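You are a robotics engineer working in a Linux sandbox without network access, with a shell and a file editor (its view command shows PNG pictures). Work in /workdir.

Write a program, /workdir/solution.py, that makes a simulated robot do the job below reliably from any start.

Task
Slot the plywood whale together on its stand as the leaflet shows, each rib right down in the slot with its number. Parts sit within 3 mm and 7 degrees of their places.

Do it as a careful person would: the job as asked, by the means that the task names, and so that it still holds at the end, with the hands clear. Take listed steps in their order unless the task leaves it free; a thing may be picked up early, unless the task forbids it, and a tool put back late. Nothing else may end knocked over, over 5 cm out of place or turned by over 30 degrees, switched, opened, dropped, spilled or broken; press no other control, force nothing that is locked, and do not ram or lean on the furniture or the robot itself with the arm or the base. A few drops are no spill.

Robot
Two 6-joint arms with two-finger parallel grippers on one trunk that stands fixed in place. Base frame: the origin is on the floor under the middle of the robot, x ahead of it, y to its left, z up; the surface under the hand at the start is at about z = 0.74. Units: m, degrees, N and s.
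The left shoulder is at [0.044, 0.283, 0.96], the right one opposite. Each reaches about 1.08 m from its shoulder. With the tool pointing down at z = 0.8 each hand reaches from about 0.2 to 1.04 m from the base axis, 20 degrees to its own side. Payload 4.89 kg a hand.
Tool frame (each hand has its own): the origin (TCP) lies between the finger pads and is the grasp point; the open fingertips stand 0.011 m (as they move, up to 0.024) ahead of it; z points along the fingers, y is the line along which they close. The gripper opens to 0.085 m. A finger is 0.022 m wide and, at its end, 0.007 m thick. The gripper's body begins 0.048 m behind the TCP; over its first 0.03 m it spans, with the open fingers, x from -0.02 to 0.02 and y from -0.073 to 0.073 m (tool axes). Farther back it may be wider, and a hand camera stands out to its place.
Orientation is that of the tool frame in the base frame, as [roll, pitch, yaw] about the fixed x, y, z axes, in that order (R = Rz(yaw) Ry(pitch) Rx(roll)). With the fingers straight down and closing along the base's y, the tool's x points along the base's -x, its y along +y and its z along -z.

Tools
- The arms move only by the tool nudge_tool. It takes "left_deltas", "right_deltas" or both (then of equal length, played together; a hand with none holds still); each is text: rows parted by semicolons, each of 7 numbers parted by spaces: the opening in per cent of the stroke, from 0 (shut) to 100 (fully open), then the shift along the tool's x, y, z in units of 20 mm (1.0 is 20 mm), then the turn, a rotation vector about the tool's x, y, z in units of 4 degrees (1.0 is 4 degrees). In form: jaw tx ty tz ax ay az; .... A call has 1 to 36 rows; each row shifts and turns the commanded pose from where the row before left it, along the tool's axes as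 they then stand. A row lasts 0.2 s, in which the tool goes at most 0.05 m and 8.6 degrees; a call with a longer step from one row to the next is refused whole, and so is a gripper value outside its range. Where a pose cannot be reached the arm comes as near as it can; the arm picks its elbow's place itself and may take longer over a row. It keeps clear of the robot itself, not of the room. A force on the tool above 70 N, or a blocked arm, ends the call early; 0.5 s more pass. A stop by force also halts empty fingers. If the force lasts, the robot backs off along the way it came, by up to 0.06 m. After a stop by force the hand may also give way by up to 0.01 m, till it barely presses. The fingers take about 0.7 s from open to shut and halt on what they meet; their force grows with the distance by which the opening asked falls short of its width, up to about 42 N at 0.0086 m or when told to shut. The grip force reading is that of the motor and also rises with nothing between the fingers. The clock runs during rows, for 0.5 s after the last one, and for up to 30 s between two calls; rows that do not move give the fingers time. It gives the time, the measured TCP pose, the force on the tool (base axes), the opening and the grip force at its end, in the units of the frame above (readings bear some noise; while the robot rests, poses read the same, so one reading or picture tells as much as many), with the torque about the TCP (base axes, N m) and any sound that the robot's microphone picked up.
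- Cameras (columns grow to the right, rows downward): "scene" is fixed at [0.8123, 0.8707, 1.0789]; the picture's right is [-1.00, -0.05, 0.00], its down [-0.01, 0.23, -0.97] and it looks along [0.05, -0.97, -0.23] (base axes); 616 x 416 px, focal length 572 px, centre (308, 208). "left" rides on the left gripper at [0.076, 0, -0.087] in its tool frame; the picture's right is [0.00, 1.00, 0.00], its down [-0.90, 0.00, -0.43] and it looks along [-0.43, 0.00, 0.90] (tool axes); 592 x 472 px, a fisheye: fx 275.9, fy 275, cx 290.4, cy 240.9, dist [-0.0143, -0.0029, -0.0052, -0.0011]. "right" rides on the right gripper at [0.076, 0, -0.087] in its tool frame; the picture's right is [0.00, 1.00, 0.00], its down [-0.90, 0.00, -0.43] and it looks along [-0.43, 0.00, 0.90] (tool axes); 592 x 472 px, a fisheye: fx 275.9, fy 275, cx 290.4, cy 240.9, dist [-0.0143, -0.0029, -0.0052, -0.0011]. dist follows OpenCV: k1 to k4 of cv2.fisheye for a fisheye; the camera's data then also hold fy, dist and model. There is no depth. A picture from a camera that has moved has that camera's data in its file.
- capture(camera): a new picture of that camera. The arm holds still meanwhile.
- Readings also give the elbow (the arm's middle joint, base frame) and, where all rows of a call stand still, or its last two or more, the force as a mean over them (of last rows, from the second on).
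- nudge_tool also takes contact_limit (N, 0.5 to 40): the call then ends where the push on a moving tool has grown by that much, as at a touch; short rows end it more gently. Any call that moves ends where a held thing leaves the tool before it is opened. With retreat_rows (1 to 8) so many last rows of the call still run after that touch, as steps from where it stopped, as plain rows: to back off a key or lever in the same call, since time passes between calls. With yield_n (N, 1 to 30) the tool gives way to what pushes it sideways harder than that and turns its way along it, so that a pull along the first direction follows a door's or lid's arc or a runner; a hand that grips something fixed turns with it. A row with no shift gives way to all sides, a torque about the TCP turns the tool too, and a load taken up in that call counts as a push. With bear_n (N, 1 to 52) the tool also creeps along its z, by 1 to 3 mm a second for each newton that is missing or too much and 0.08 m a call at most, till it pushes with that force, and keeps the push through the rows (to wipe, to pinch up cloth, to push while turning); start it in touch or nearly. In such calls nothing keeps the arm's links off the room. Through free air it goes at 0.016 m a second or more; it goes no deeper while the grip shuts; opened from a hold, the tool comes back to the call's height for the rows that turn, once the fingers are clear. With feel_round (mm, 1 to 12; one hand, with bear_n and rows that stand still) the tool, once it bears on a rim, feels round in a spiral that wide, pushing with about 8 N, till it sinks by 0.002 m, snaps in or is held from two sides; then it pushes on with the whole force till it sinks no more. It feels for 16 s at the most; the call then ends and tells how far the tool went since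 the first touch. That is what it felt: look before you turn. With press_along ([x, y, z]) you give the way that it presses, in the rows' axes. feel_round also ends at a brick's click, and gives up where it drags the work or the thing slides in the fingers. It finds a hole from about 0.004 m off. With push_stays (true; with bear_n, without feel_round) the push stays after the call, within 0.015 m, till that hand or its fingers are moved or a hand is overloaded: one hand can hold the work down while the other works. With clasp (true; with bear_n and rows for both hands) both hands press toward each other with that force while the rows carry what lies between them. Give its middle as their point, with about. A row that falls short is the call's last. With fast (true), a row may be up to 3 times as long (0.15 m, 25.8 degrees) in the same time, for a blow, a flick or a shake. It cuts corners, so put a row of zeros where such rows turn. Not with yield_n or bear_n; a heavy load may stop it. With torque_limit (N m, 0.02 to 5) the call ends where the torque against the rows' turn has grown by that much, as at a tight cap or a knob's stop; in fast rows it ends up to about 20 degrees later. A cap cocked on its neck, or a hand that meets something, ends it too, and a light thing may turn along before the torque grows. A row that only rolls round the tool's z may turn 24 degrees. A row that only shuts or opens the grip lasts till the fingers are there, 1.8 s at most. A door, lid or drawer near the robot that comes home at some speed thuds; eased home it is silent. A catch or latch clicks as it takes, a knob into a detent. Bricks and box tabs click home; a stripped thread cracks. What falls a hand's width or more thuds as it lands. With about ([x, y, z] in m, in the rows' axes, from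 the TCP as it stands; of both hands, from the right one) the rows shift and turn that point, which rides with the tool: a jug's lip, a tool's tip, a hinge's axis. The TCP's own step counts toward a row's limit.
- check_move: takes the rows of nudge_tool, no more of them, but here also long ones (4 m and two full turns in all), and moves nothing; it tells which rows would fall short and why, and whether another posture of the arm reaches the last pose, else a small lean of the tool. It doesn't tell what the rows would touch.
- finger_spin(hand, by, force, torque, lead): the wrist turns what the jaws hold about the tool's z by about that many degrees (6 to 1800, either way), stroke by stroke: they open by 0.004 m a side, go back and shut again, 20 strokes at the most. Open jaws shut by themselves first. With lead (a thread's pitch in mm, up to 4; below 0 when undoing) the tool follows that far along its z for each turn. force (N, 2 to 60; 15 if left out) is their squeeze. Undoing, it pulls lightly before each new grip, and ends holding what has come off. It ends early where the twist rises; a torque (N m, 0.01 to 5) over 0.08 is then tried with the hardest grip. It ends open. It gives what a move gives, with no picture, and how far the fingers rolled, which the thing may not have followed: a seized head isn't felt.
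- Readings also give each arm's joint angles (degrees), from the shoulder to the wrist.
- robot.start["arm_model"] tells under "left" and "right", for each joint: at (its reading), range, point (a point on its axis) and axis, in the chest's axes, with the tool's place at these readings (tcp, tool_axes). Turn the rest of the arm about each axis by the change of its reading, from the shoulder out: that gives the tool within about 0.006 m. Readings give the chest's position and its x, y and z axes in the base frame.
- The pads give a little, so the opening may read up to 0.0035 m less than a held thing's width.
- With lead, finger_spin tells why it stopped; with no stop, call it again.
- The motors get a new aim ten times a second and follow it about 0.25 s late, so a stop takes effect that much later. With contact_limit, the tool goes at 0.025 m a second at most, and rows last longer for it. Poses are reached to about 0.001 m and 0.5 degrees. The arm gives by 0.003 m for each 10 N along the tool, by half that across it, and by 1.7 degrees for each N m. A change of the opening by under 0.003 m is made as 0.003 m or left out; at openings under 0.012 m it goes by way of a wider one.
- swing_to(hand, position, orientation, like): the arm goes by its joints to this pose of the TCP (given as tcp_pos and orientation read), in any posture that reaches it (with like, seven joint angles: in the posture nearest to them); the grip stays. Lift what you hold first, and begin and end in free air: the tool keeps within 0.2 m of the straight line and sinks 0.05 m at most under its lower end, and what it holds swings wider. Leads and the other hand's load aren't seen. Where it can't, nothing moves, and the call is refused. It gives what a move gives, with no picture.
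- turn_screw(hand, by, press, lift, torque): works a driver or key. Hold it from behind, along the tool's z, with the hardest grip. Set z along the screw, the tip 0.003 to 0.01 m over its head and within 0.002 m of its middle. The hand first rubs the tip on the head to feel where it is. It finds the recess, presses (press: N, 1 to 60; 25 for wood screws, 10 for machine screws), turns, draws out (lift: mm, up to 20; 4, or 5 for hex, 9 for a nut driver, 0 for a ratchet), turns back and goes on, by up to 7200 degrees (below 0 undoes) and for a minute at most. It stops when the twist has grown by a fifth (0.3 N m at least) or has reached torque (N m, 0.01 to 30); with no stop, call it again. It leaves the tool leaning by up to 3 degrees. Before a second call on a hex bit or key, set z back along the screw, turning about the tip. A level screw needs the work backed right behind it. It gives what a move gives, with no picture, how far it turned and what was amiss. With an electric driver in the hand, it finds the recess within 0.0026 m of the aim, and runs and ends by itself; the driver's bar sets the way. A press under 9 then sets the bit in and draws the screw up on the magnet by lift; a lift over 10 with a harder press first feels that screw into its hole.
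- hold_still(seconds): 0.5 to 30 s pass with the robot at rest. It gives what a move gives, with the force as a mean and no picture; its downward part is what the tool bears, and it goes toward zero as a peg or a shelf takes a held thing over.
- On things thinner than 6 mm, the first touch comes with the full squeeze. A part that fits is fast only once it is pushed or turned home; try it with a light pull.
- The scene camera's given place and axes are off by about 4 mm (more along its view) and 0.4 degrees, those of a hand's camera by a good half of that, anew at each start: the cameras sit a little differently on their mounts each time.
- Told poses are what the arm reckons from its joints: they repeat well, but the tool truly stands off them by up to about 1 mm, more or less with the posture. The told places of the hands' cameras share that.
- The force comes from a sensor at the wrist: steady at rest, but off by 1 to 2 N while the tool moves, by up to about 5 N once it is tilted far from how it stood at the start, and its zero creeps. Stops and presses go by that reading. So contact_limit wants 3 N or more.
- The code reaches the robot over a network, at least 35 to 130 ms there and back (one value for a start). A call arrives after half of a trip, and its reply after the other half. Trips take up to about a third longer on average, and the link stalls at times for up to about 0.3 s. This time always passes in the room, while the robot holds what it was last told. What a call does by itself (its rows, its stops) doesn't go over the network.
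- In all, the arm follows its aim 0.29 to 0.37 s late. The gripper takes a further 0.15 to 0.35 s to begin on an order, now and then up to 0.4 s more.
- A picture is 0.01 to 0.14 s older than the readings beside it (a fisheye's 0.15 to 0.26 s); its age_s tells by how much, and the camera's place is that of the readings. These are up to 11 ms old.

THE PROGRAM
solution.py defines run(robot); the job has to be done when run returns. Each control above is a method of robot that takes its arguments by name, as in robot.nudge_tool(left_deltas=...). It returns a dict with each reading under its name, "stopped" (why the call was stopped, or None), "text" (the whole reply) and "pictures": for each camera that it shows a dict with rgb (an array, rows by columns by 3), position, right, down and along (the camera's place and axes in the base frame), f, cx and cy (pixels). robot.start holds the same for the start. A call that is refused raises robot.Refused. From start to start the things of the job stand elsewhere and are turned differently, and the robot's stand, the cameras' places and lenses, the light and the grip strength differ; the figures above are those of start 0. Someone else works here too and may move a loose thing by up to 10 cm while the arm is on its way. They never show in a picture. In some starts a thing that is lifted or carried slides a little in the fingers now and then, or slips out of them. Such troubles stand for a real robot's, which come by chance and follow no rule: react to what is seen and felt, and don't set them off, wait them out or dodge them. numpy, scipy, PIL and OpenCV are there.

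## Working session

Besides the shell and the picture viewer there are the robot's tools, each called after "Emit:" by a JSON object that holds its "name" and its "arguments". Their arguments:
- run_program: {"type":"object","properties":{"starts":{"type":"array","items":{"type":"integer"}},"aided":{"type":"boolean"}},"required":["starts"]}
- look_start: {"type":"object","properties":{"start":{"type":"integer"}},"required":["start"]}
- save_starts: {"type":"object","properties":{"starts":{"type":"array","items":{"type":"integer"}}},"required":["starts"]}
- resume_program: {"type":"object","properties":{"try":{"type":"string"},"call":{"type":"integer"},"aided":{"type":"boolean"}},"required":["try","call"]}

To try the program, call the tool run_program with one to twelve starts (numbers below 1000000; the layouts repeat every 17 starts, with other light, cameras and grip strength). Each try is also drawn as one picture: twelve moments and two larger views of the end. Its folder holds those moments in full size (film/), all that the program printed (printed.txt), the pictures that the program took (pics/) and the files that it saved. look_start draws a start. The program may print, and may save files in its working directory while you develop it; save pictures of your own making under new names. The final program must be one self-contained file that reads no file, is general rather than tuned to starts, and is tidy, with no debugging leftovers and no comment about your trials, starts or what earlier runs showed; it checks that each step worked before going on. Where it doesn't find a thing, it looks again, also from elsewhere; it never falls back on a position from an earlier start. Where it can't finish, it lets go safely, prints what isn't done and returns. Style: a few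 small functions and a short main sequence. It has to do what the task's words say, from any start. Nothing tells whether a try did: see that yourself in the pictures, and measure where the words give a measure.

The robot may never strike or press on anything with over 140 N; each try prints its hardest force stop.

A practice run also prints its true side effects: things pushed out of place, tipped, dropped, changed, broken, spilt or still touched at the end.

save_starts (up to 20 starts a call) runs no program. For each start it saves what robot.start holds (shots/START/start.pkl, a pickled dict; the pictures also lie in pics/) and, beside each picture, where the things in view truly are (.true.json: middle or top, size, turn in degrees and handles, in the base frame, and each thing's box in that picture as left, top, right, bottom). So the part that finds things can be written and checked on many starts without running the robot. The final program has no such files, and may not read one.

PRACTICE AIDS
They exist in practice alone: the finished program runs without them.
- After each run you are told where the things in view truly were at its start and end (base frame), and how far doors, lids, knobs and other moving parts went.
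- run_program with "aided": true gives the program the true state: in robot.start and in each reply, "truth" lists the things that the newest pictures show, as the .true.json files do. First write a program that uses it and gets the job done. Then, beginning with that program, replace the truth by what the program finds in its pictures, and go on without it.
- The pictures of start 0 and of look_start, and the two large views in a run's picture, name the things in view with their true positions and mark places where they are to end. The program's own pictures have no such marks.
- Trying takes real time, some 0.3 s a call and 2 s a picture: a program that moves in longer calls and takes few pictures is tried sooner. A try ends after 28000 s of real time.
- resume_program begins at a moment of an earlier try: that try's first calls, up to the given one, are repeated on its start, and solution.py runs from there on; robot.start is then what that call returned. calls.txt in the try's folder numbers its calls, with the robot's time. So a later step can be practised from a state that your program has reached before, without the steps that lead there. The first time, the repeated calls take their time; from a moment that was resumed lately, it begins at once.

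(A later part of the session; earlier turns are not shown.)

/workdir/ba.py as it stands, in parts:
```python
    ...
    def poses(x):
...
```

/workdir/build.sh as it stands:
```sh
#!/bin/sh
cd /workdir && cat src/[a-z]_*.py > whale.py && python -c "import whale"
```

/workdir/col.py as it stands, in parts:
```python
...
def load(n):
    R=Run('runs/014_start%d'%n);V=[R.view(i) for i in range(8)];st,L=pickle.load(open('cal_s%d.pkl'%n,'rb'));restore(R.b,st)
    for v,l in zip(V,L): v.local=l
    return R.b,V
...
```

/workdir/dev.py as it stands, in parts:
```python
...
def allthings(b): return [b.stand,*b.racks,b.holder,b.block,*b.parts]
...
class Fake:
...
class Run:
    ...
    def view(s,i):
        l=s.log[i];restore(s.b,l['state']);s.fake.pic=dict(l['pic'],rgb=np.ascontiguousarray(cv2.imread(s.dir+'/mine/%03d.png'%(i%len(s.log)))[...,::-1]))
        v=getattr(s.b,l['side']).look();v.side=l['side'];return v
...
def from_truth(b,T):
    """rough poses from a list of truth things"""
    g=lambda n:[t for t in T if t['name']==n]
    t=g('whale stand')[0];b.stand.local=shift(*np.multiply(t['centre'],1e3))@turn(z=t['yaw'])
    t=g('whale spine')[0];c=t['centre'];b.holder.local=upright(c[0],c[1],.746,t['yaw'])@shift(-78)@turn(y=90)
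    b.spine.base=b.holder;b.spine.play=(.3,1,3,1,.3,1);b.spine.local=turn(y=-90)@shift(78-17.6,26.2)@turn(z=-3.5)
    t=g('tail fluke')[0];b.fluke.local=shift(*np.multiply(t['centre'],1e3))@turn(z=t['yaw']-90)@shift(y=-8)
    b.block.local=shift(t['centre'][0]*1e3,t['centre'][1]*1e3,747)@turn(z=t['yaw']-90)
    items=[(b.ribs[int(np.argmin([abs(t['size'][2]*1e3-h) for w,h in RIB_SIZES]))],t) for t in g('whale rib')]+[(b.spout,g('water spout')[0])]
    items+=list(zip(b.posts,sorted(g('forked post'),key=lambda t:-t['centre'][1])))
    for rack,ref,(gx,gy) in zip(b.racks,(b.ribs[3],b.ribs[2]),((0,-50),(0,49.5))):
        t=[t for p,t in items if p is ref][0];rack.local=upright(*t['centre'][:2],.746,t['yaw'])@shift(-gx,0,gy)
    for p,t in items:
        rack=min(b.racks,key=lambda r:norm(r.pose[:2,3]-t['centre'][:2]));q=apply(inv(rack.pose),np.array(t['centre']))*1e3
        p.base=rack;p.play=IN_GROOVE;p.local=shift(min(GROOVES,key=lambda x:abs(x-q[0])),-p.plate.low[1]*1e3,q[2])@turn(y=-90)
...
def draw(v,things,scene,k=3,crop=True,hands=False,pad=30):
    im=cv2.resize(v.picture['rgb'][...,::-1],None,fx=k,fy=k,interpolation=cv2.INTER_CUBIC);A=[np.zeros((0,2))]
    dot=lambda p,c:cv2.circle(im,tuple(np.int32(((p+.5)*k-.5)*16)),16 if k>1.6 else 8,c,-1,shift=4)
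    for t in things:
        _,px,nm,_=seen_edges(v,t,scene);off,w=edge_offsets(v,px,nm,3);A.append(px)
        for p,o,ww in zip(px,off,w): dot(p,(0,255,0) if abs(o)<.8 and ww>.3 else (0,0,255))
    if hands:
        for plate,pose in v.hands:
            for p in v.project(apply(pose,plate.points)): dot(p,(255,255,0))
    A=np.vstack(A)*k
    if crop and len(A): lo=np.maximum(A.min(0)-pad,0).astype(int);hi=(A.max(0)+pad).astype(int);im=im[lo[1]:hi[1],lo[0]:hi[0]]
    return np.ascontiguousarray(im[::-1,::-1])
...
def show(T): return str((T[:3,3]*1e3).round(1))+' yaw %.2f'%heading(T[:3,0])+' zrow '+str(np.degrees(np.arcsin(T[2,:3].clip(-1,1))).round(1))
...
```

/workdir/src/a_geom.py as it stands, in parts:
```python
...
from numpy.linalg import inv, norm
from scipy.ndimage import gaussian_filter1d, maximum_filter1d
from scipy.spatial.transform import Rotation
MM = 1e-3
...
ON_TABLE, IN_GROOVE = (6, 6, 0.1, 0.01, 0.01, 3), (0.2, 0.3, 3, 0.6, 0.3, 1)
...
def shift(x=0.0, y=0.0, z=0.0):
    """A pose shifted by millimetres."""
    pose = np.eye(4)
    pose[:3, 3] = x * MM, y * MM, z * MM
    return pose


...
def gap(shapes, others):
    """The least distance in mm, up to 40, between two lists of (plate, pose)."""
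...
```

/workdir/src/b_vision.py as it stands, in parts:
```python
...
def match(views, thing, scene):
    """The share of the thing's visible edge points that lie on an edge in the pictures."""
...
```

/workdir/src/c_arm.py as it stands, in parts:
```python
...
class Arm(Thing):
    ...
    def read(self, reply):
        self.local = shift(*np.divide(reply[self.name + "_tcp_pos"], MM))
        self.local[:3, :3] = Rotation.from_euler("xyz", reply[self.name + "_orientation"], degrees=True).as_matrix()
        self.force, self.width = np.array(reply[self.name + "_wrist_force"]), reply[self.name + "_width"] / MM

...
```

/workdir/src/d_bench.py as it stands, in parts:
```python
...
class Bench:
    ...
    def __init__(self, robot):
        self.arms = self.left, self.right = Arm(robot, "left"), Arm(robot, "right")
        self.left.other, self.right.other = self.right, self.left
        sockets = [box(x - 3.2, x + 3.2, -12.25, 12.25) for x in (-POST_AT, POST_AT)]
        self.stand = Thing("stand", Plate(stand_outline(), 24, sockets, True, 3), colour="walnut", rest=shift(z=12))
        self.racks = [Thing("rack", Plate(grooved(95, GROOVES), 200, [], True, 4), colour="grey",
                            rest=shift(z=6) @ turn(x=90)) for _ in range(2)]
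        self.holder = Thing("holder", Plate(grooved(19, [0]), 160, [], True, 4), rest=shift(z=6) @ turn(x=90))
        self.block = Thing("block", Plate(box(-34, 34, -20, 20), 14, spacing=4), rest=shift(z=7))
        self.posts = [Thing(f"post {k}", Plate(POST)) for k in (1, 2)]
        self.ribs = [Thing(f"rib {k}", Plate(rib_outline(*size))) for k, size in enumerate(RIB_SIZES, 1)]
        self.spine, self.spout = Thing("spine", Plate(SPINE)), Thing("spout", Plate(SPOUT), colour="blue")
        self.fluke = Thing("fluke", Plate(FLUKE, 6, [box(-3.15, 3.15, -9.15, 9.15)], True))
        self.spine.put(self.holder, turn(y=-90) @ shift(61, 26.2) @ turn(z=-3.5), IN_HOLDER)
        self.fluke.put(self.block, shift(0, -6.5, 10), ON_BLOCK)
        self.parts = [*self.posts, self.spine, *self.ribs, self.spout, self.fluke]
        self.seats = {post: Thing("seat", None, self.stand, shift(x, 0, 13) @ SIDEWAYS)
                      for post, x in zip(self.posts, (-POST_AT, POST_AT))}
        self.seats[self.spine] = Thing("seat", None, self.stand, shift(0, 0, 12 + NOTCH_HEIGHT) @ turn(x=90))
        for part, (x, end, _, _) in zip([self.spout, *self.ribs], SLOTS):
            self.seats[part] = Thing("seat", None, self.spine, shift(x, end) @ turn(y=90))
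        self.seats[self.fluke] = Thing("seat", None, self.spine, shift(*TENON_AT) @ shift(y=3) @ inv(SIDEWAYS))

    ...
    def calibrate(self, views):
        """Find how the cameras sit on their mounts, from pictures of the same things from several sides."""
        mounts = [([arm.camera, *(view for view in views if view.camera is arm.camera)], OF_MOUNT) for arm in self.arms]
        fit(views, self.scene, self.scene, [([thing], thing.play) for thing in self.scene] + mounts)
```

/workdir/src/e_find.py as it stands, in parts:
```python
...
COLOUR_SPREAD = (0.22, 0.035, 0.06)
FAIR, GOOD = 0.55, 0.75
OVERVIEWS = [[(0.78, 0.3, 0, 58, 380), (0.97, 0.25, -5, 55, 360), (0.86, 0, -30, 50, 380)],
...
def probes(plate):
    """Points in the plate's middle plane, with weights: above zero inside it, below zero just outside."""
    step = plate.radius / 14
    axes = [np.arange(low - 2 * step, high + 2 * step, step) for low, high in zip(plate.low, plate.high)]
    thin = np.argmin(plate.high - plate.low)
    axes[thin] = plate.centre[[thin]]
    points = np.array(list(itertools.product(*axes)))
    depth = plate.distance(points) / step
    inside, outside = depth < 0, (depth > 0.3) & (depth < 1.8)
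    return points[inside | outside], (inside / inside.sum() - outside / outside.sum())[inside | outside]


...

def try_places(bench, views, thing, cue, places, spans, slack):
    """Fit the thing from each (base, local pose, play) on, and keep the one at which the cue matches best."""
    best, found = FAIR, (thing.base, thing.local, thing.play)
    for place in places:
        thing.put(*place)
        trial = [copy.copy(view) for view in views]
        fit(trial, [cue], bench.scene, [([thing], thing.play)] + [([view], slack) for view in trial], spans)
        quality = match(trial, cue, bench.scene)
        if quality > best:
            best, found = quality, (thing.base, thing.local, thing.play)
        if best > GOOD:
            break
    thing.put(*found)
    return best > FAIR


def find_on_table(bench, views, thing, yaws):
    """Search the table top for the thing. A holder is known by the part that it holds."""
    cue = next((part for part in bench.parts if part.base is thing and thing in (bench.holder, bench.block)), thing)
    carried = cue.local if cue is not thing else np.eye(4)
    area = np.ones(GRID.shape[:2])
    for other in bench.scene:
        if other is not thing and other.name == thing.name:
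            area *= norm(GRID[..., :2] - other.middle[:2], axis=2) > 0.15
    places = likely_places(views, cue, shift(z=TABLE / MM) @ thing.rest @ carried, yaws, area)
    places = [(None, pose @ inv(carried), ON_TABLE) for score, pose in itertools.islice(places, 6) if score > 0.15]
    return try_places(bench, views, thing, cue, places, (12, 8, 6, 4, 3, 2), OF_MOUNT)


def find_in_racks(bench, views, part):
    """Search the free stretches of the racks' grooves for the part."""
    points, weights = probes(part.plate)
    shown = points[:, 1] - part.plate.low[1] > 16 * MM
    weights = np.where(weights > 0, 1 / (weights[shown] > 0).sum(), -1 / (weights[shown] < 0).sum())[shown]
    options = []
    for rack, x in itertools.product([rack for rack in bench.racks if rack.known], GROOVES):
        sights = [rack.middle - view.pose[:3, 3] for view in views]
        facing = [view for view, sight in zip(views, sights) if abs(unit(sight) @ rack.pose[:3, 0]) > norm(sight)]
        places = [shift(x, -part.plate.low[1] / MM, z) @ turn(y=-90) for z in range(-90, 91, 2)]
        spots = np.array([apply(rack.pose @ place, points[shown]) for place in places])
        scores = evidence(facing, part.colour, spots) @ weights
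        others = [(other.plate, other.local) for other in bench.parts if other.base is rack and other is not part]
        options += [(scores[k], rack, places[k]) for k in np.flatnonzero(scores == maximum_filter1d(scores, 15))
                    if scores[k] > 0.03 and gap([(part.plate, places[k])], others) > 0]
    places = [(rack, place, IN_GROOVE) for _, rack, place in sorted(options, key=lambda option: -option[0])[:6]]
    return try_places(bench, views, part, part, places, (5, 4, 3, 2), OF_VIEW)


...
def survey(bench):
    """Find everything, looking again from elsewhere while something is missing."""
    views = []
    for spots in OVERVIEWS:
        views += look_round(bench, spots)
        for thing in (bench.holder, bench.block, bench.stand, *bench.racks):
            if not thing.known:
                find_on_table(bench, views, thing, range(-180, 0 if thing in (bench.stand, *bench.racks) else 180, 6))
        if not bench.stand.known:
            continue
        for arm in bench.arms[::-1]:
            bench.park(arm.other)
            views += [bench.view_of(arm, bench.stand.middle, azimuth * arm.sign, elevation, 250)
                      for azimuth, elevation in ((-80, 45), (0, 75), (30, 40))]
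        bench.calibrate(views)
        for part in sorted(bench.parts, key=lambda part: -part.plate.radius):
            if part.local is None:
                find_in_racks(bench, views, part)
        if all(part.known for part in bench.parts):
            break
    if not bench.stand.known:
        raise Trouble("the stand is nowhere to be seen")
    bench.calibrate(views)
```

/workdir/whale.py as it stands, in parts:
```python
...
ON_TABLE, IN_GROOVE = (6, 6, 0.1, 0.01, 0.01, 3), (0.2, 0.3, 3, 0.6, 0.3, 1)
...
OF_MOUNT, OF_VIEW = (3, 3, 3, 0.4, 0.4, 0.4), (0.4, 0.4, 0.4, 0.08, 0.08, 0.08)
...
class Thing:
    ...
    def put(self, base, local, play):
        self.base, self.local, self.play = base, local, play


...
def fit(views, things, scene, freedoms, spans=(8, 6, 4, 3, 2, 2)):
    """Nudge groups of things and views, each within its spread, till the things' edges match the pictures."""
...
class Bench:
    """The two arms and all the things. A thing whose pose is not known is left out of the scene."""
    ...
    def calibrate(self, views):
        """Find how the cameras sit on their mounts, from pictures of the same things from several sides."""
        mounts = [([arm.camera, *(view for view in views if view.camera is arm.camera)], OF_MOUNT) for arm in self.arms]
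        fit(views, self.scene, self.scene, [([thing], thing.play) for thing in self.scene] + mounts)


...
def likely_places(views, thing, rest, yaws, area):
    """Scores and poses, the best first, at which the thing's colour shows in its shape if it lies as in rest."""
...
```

View /workdir/v/a.png

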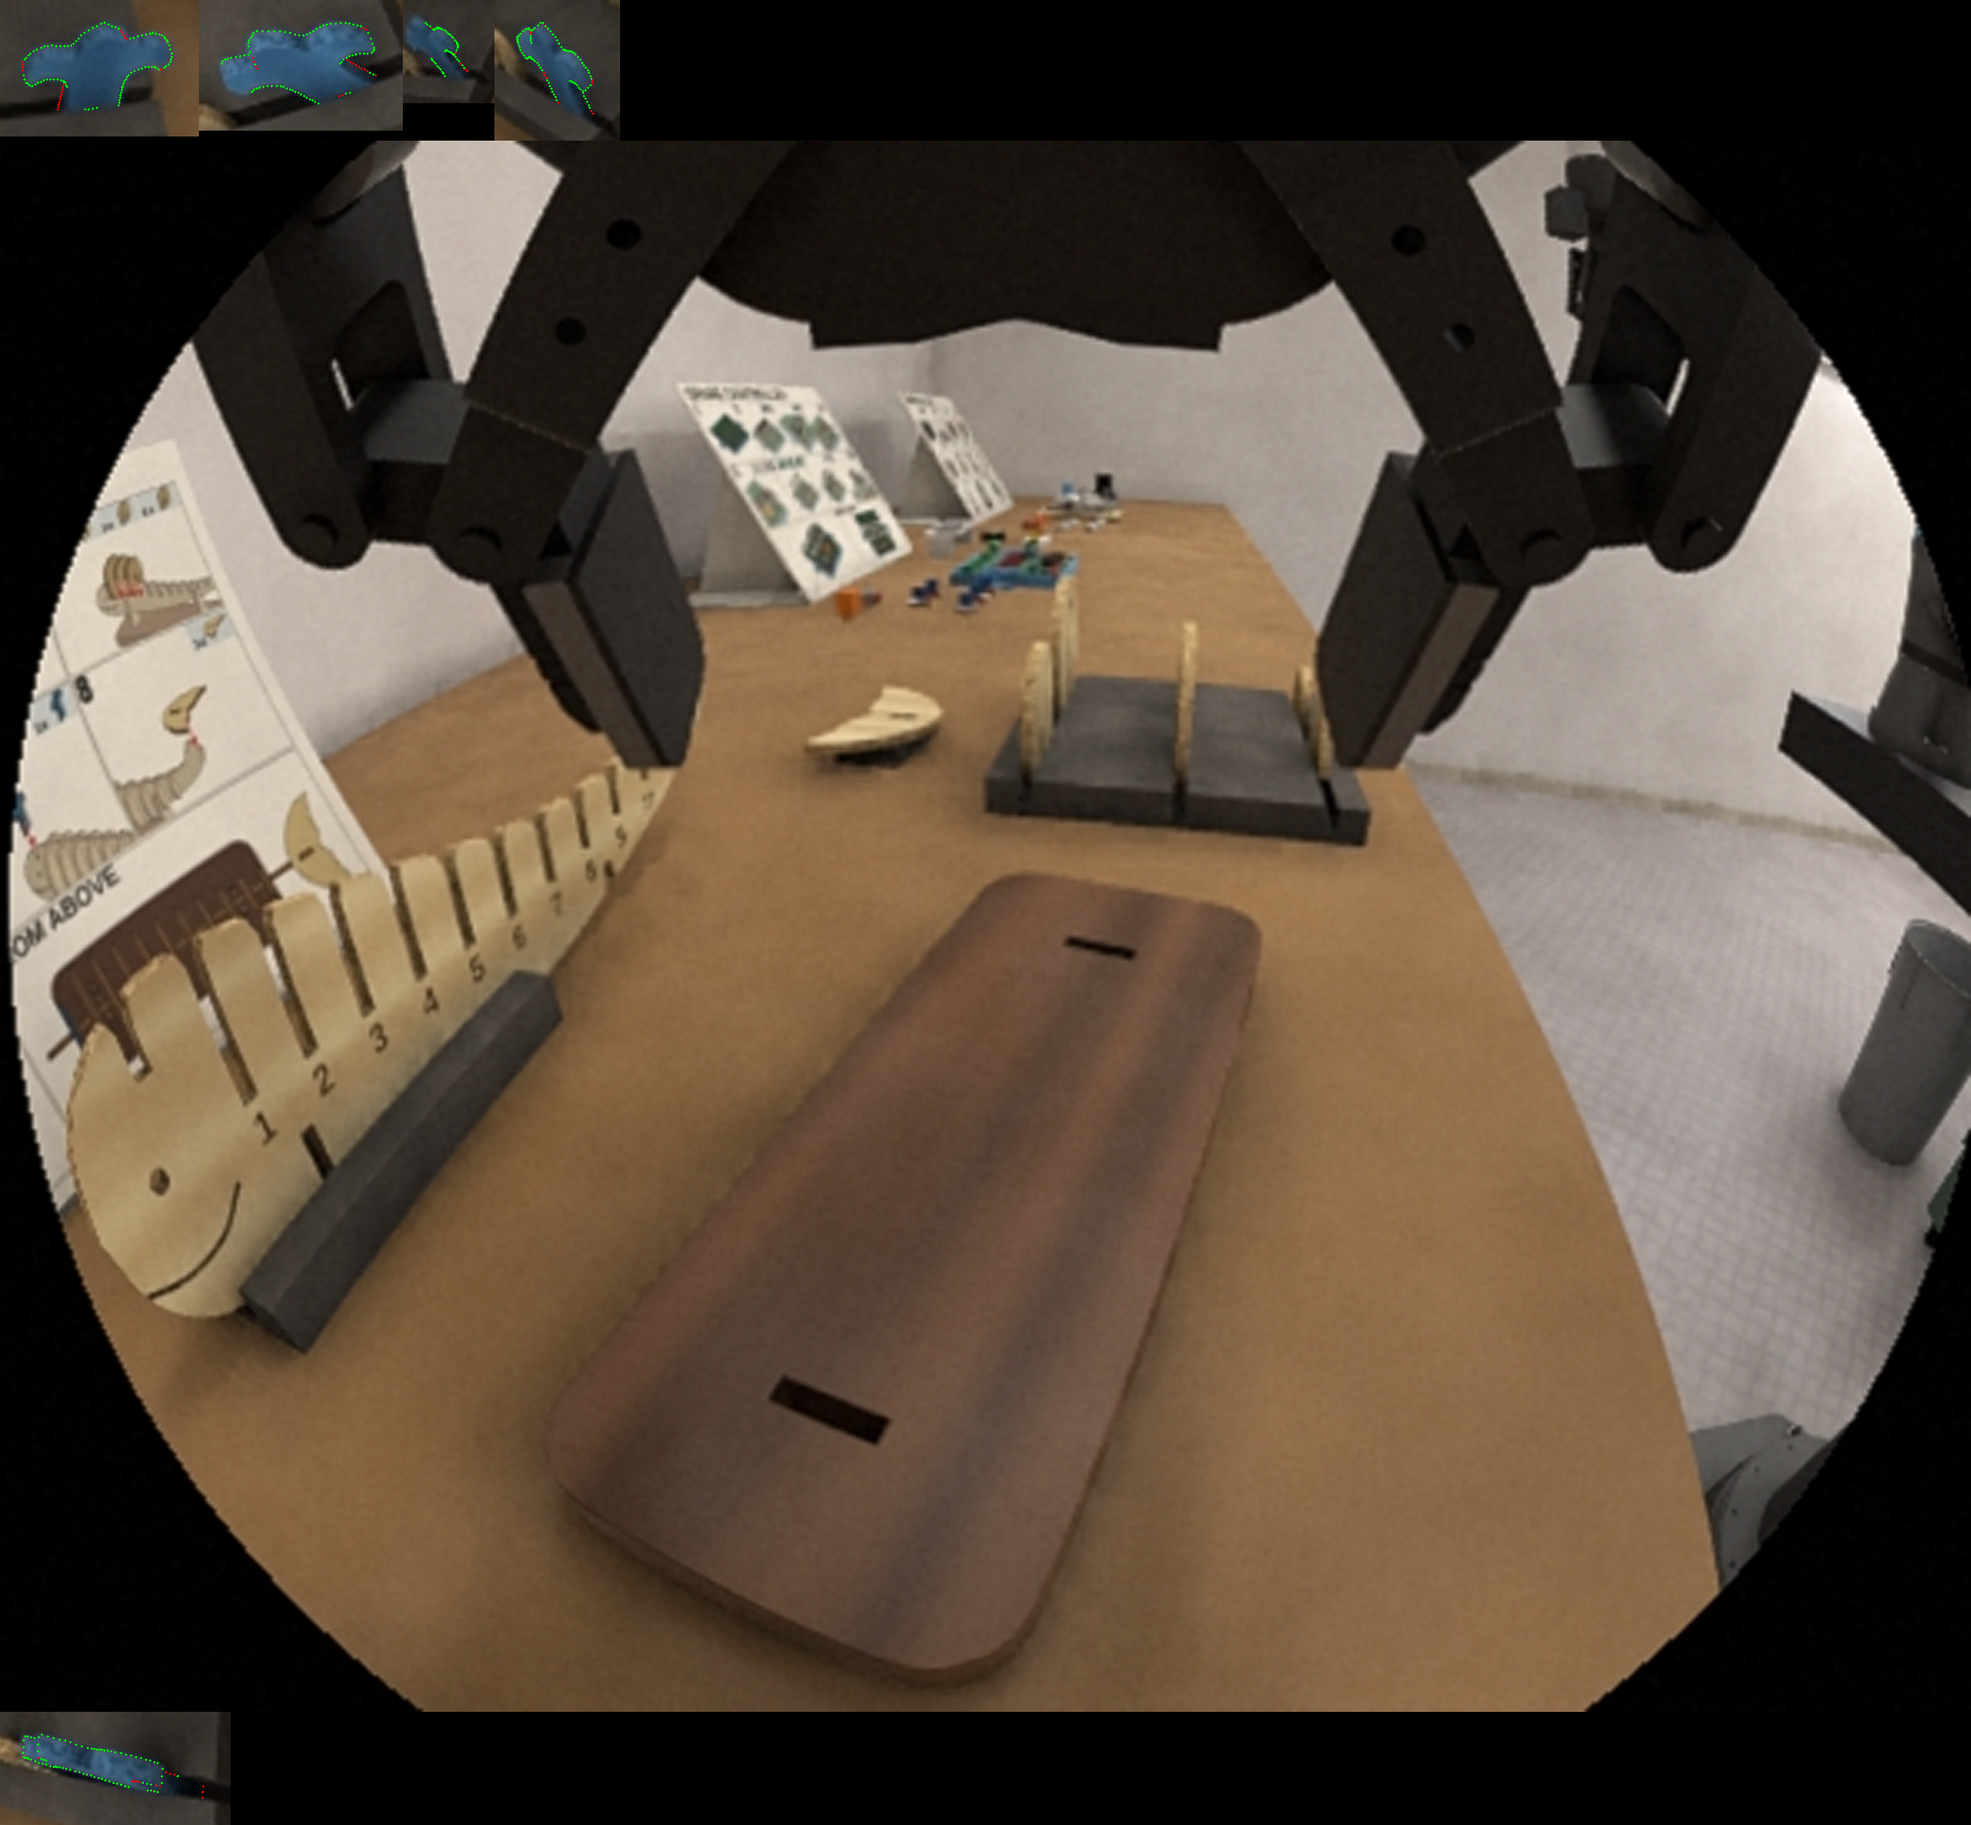

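```bash
cd /workdir; python - <<'E'
s=open('src/e_find.py').read()
a=s.index("        options += [(scores[k]");b=s.index("    return try_places(bench, views, part, part")
s=s[:a]+'''        options += [(score, rack, place) for score, place in zip(scores, places)
                    if score > 0.03 and gap([(part.plate, place)], others) > 0]
    places = [(rack, place, IN_GROOVE) for _, rack, place in sorted(options, key=lambda option: -option[0])[:24]]
'''+s[b:]
s=s.replace('range(-90, 91, 2)','range(-90, 91, 5)').replace('step = plate.radius / 14','step = max(plate.radius / 14, 3 * MM)').replace('(depth > 0.3) & (depth < 1.8)','(depth > 0.6) & (depth < 2.5)').replace('low - 2 * step, high + 2 * step','low - 3 * step, high + 3 * step')
open('src/e_find.py','w').write(s)
s=open('src/a_geom.py').read().replace(', maximum_filter1d','');open('src/a_geom.py','w').write(s)
s=open('dev.py').read().replace("    if crop and len(A):","    if crop and not len(A): return im[:40,:40].copy()\n    if crop and len(A):");open('dev.py','w').write(s)
E
./build.sh; cat > det.py <<'E'
from col import *
tp=W.match;OUT=[]
def m(*a): r=tp(*a);OUT.append(r);return r
W.match=m
def tell():
    s='%d:%.2f/%.2f'%(len(OUT),max(OUT or [0]),max([x for x in OUT if x<max(OUT)-.2] or [0]));OUT.clear();return s
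for n in sys.argv[1:]:
    R=Run('runs/014_start'+n if len(n)<3 else n);V=[R.view(i) for i in ((0,1,2,4,5,6) if len(n)<3 else range(12))];T=R.log[0]['truth'];b=Bench(Fake());t0=time.time();out=[]
    for v in V: v.camera=getattr(b,v.side).camera
    b.left.robot.last={'truth':T}
    for t in (b.holder,b.block,b.stand,*b.racks):
        ok=find_on_table(b,V[:6],t,range(-180, 0 if t in (b.stand, *b.racks) else 180, 6));out.append(t.name[0]+tell())
    b.calibrate(V)
    for p in sorted(b.parts,key=lambda p:-p.plate.radius):
        if p.local is None: find_in_racks(b,V,p);out.append(tell())
    ref=Bench(Fake());from_truth(ref,T)
    err=[min(norm(p.middle-q.middle) for q in allthings(ref) if q.name==p.name or q.name[:4]=='post'==p.name[:4])*1e3 if p.known else 999 for p in allthings(b)]
    print(n,*out,'\n   worst %.1f %s'%(max(err),allthings(b)[np.argmax(err)].name),'%.0fs'%(time.time()-t0),flush=True)
E
export OMP_NUM_THREADS=1 OPENBLAS_NUM_THREADS=1; python det.py 18 19 20 21 016 > o1.txt & python det.py 22 23 24 25 > o2.txt; wait; cat o1.txt o2.txt
```

```text
18 h1:0.82/0.00 b2:0.75/0.00 s1:0.80/0.00 r6:0.71/0.39 r6:0.67/0.36 1:0.88/0.00 2:0.88/0.62 3:0.87/0.66 4:0.89/0.55 2:0.88/0.38 1:0.92/0.00 1:0.82/0.00 3:0.93/0.45 1:0.79/0.00 8:0.79/0.46 5:0.88/0.48 15:0.68/0.47 1:0.85/0.00 
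   worst 1274.7 fluke 13s
19 h1:0.83/0.00 b6:0.73/0.37 s1:0.91/0.00 r6:0.72/0.38 r6:0.69/0.38 1:0.87/0.00 1:0.81/0.00 2:0.91/0.47 1:0.96/0.00 3:0.84/0.40 1:0.89/0.00 1:0.94/0.00 1:0.93/0.00 1:0.83/0.00 3:0.88/0.42 4:0.91/0.41 4:0.86/0.41 1:0.87/0.00 
   worst 1333.1 fluke 13s
20 h1:0.84/0.00 b1:0.79/0.00 s1:0.83/0.00 r6:0.71/0.39 r6:0.69/0.39 1:0.78/0.00 7:0.81/0.50 2:0.87/0.51 4:0.93/0.50 2:0.81/0.41 1:0.90/0.00 1:0.95/0.00 2:0.87/0.36 1:0.85/0.00 3:0.88/0.53 2:0.90/0.29 4:0.96/0.47 1:0.95/0.00 
   worst 1255.7 fluke 12s
21 h1:0.82/0.00 b1:0.79/0.00 s1:0.88/0.00 r6:0.74/0.43 r6:0.72/0.37 1:0.81/0.00 1:0.77/0.00 4:0.93/0.52 2:0.94/0.34 3:0.83/0.42 1:0.88/0.00 1:0.92/0.00 2:0.86/0.41 1:0.84/0.00 6:0.84/0.43 6:0.89/0.31 4:0.82/0.45 1:0.90/0.00 
   worst 1370.3 fluke 12s
016 h1:0.84/0.00 b1:0.78/0.00 s1:0.88/0.00 r6:0.71/0.41 r6:0.70/0.38 1:0.77/0.00 3:0.82/0.59 1:0.91/0.00 7:0.91/0.51 3:0.84/0.37 1:0.87/0.00 1:0.84/0.00 1:0.88/0.00 1:0.85/0.00 4:0.84/0.41 3:0.83/0.29 17:0.74/0.52 1:0.92/0.00 
   worst 1248.7 fluke 20s
22 h1:0.86/0.00 b1:0.79/0.00 s1:0.90/0.00 r5:0.76/0.37 r6:0.70/0.37 7:0.92/0.60 4:0.84/0.64 3:0.97/0.61 4:0.92/0.51 1:0.88/0.00 1:0.78/0.00 3:0.97/0.29 1:0.93/0.00 1:0.84/0.00 5:0.75/0.52 7:0.83/0.58 3:0.92/0.55 1:0.92/0.00 
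   worst 1211.4 fluke 12s
23 h1:0.83/0.00 b1:0.76/0.00 s1:0.87/0.00 r6:0.71/0.39 r6:0.68/0.37 1:0.84/0.00 3:0.84/0.40 4:0.94/0.55 1:0.92/0.00 8:0.83/0.43 1:0.89/0.00 1:0.88/0.00 1:0.85/0.00 1:0.93/0.00 4:0.80/0.43 3:0.92/0.28 3:0.89/0.49 1:0.97/0.00 
   worst 1244.5 fluke 12s
24 h1:0.83/0.00 b6:0.74/0.40 s1:0.80/0.00 r6:0.70/0.41 r6:0.58/0.36 24:0.58/0.38 24:0.56/0.36 24:0.45/0.24 24:0.42/0.22 1:0.80/0.00 1:0.85/0.00 24:0.50/0.29 24:0.42/0.22 7:0.35/0.00 4:0.91/0.25 24:0.49/0.28 1:0.77/0.00 24:0.51/0.30 
   worst 1268.0 fluke 28s
25 h1:0.83/0.00 b1:0.75/0.00 s1:0.86/0.00 r6:0.70/0.40 r6:0.69/0.40 2:0.89/0.57 3:0.81/0.52 4:0.90/0.50 4:0.89/0.41 3:0.80/0.41 1:0.91/0.00 1:0.81/0.00 2:0.83/0.46 1:0.79/0.00 6:0.81/0.44 2:0.89/0.21 4:0.92/0.30 1:0.93/0.00 
   worst 1281.0 fluke 13s
```

```bash
cd /workdir; sed -i "s/t=g('tail fluke')\[0\];b.fluke.local=.*/t=g('tail fluke')[0]/; s/    b.block.local=shift(t\['centre'\]\[0\]\*1e3,t\['centre'\]\[1\]\*1e3,747)@turn(z=t\['yaw'\]-90)/&@shift(y=-1.5)/" dev.py; cat > t5.py <<'E'
from col import *
ref,_=load(24)
R=Run('runs/014_start24');V=[R.view(i) for i in (0,1,2,4,5,6)];b=Bench(Fake())
tp=W.match
def m(views,cue,scene): r=tp(views,cue,scene);print('   ',show(cue.pose)[:36],round(float(r),2));return r
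W.match=m
print([show(r.pose)[:36] for r in ref.racks])
for t in b.racks: find_on_table(b,V,t,range(-180,0,6))
print([(round(float(s),2),show(p)[:36]) for s,p in itertools.islice(likely_places(V,t,shift(z=740)@t.rest,range(-180,0,6),1),10)])
E
python t5.py
```

```text
['[805.1 288.5 746. ] yaw 5.39 zrow [ ', '[ 755.8 -310.   746. ] yaw -12.62 zr']
    [ 752.3 -311.5  746. ] yaw -12.58 zr 0.7
    [797.6 288.4 746. ] yaw -174.57 zrow 0.58
    [ 752.5 -311.7  746. ] yaw -102.65 z 0.41
    [800.3 284.4 746. ] yaw -84.57 zrow  0.36
    [798.  280.2 746. ] yaw -3.66 zrow [ 0.29
    [ 752.2 -306.6  746. ] yaw 177.34 zr 0.32
    [797.6 288.4 746. ] yaw -174.57 zrow 0.58
    [800.3 284.4 746. ] yaw -84.57 zrow  0.36
    [798.  280.2 746. ] yaw -3.66 zrow [ 0.29
    [795.8 279.6 746. ] yaw -102.24 zrow 0.24
    [794.6 282.6 746. ] yaw -68.29 zrow  0.24
    [799.  276.4 746. ] yaw -157.96 zrow 0.26
[(0.51, '[ 755. -310.  746.] yaw -12.00 zrow '), (0.51, '[800. 290. 746.] yaw -174.00 zrow [ '), (0.5, '[ 755. -315.  746.] yaw -102.00 zrow'), (0.47, '[800. 285. 746.] yaw -84.00 zrow [ 0'), (0.44, '[795. 280. 746.] yaw -6.00 zrow [ 0.'), (0.43, '[ 750. -305.  746.] yaw -180.00 zrow'), (0.42, '[ 750. -300.  746.] yaw -30.00 zrow '), (0.41, '[ 755. -295.  746.] yaw -120.00 zrow'), (0.41, '[795. 280. 746.] yaw -102.00 zrow [ '), (0.41, '[ 745. -300.  746.] yaw -84.00 zrow ')]
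```

```bash
cd /workdir; python - <<'E'
s=open('src/e_find.py').read()
a=s.index('def try_places');b=s.index('def find_on_table')
s=s[:a]+'''def try_places(bench, views, thing, cue, places, spans):
    """Fit the thing from each (base, local pose, play) on, and keep the one at which the cue matches best."""
    best, found = FAIR, (thing.base, thing.local, thing.play)
    for place in places:
        thing.put(*place)
        trial = [copy.copy(view) for view in views]
        fit(trial, [cue], bench.scene, [([thing], thing.play)] + [([view], bench.slack) for view in trial], spans)
        quality = match(trial, cue, bench.scene)
        if quality > best:
            best, found = quality, (thing.base, thing.local, thing.play)
        if best > GOOD:
            break
    thing.put(*found)
    return best > FAIR


'''+s[b:]
s=s.replace('''    places = [(None, pose @ inv(carried), ON_TABLE) for score, pose in itertools.islice(places, 6) if score > 0.15]
    return try_places(bench, views, thing, cue, places, (12, 8, 6, 4, 3, 2), OF_MOUNT)''','''    poses = [pose @ inv(carried) for score, pose in itertools.islice(places, 5) if score > 0.15]
    poses += [shift(*aside) @ pose for pose in poses[:2] for aside in ((6, 0), (-6, 0), (0, 6), (0, -6))]
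    return try_places(bench, views, thing, cue, [(None, pose, ON_TABLE) for pose in poses], (12, 8, 6, 4, 3, 2))''')
s=s.replace("(5, 4, 3, 2), OF_VIEW)","(5, 4, 3, 2))").replace('[:24]]','[:40]]')
s=s.replace('''        for thing in (bench.holder, bench.block, bench.stand, *bench.racks):
            if not thing.known:
                find_on_table(bench, views, thing, range(-180, 0 if thing in (bench.stand, *bench.racks) else 180, 6))
''','''        for thing in (bench.holder, bench.block, bench.stand):
            if not thing.known:
                find_on_table(bench, views, thing, range(-180, 0 if thing is bench.stand else 180, 6))
''').replace('''        bench.calibrate(views)
        for part in sorted''','''        bench.calibrate(views)
        for rack in bench.racks:
            if not rack.known:
                find_on_table(bench, views, rack, range(-90, 90, 6))
        for part in sorted''')
s=s.replace('FAIR, GOOD = 0.55, 0.75','FAIR, GOOD = 0.55, 0.72')
open('src/e_find.py','w').write(s)
s=open('src/d_bench.py').read()
s=s.replace("self.scene] + mounts)\n","self.scene] + mounts)\n        self.slack = OF_VIEW\n").replace("        sockets = ","        self.slack = OF_MOUNT\n        sockets = ")
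open('src/d_bench.py','w').write(s)
s=open('det.py').read()
s=s.replace("        ok=find_on_table(b,V[:6],t,","        if t is b.racks[0]: b.calibrate(V)\n        ok=find_on_table(b,V if t in b.racks else V[:6],t,").replace("\n    b.calibrate(V)\n","\n")
open('det.py','w').write(s)
E
./build.sh; export OMP_NUM_THREADS=1 OPENBLAS_NUM_THREADS=1; python det.py 18 19 20 21 016 > o1.txt & python det.py 22 23 24 25 > o2.txt; wait; cat o1.txt o2.txt | sed 's/\/0.00//g'
```

```text
18 h1:0.82 b1:0.74 s1:0.80 r13:0.72/0.36 r13:0.67/0.30 1:0.88 2:0.88/0.64 3:0.87/0.65 7:0.89/0.56 2:0.89/0.38 1:0.92 1:0.80 2:0.93/0.44 1:0.80 7:0.78/0.47 4:0.88/0.47 16:0.60/0.22 1:0.85 
   worst 5.9 rack 17s
19 h1:0.83 b1:0.72 s1:0.91 r13:0.71/0.39 r13:0.69/0.39 1:0.87 1:0.82 2:0.91/0.46 2:0.96/0.36 3:0.84/0.40 1:0.88 1:0.94 1:0.93 1:0.83 3:0.88/0.43 3:0.91/0.44 4:0.85/0.42 1:0.87 
   worst 5.2 rack 16s
20 h1:0.84 b1:0.79 s1:0.83 r13:0.72/0.37 r13:0.69/0.37 1:0.78 6:0.81/0.50 2:0.88/0.50 4:0.94/0.51 2:0.82/0.41 1:0.89 1:0.95 2:0.87/0.36 1:0.84 5:0.88/0.53 2:0.90/0.32 4:0.95/0.46 1:0.96 
   worst 6.4 rack 17s
21 h1:0.82 b1:0.79 s1:0.88 r1:0.72 r1:0.74 1:0.81 1:0.77 4:0.93/0.50 2:0.94/0.34 3:0.83/0.42 1:0.88 1:0.91 2:0.86/0.39 1:0.84 6:0.85/0.43 7:0.89/0.45 3:0.83/0.44 1:0.89 
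   worst 6.5 rack 10s
016 h1:0.84 b1:0.78 s1:0.88 r1:0.72 r13:0.70/0.43 1:0.77 4:0.82/0.60 2:0.91/0.48 7:0.90/0.51 3:0.84/0.40 1:0.87 1:0.85 2:0.88/0.47 1:0.84 4:0.84/0.41 5:0.84/0.35 4:0.77/0.43 1:0.91 
   worst 6.6 rack 23s
22 h1:0.86 b1:0.79 s1:0.90 r2:0.76 r13:0.71/0.32 7:0.92/0.60 4:0.85/0.64 3:0.98/0.61 4:0.92/0.51 1:0.87 1:0.79 5:0.97/0.37 1:0.93 1:0.84 4:0.76/0.51 6:0.84/0.59 3:0.92/0.55 1:0.92 
   worst 7.0 rack 13s
23 h1:0.83 b1:0.76 s1:0.87 r13:0.71/0.41 r13:0.68/0.35 1:0.84 3:0.84/0.40 4:0.95/0.54 1:0.93 8:0.84/0.41 1:0.88 1:0.86 1:0.85 1:0.93 4:0.81/0.43 3:0.92/0.28 3:0.89/0.54 1:0.97 
   worst 6.1 rack 16s
24 h1:0.83 b1:0.73 s1:0.80 r13:0.70/0.44 r13:0.66/0.37 1:0.84 6:0.83/0.56 4:0.79/0.52 4:0.91/0.42 1:0.80 1:0.86 1:0.85 2:0.93/0.25 1:0.82 7:0.90/0.46 1:0.94 4:0.77/0.33 1:0.92 
   worst 7.5 rack 16s
25 h1:0.83 b1:0.75 s1:0.86 r13:0.70/0.36 r13:0.69/0.37 2:0.90/0.57 3:0.81/0.53 4:0.90/0.51 4:0.89/0.41 3:0.80/0.37 1:0.91 1:0.82 2:0.83/0.48 1:0.79 6:0.80/0.43 2:0.89/0.23 4:0.92/0.33 1:0.93 
   worst 6.9 rack 17s
```

```bash
cd /workdir; ls; wc -l src/*.py dev.py; cat solution.py; cat build.sh
```

```text
__pycache__
ba.py
body.py
build.sh
cal4.pkl
cal_008.pkl
cal_011.pkl
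cal_s18.pkl
cal_s19.pkl
cal_s20.pkl
cal_s21.pkl
cal_s22.pkl
cal_s23.pkl
cal_s24.pkl
cal_s25.pkl
col.py
core.py
det.py
dev.py
fit.py
kin.py
leaf.py
m.py
models.py
mot.py
o1.txt
o2.txt
old
pics
reach.py
reach2.py
rect.py
ref.py
runs
shape.py
shape2.py
shots
solution.py
spine.pkl
src
start0
t1.py
t2.py
t3.py
t4.py
t5.py
top.py
tr.py
v
whale.py
  251 src/a_geom.py
  120 src/b_vision.py
  110 src/c_arm.py
  104 src/d_bench.py
  156 src/e_find.py
   89 src/f_grip.py
  137 src/g_job.py
  163 dev.py
 1130 total
import sys; sys.path.insert(0,'/workdir')
import dev,whale
def run(robot):
    dev.logged(); r=dev.Proxy(robot)
    b=whale.Bench(r); whale.survey(b)
    arm=b.left
    import numpy as np
    for p in b.posts:
        pass
    whale.pick(b,b.spine)
    b.travel(b.spine.base,whale.shift(-60,0,60)@b.spine.base.aim)
    a=b.spine.base
    v=[b.view_of(a.other,b.holder.middle,40,35,300),a.look()]
    h=b.holder.pose
    whale.confirm(b,v,[b.spine,b.holder]);dev.dprint(whale.offset(h,b.holder.pose))
#!/bin/sh
cd /workdir && cat src/[a-z]_*.py > whale.py && python -c "import whale"
```

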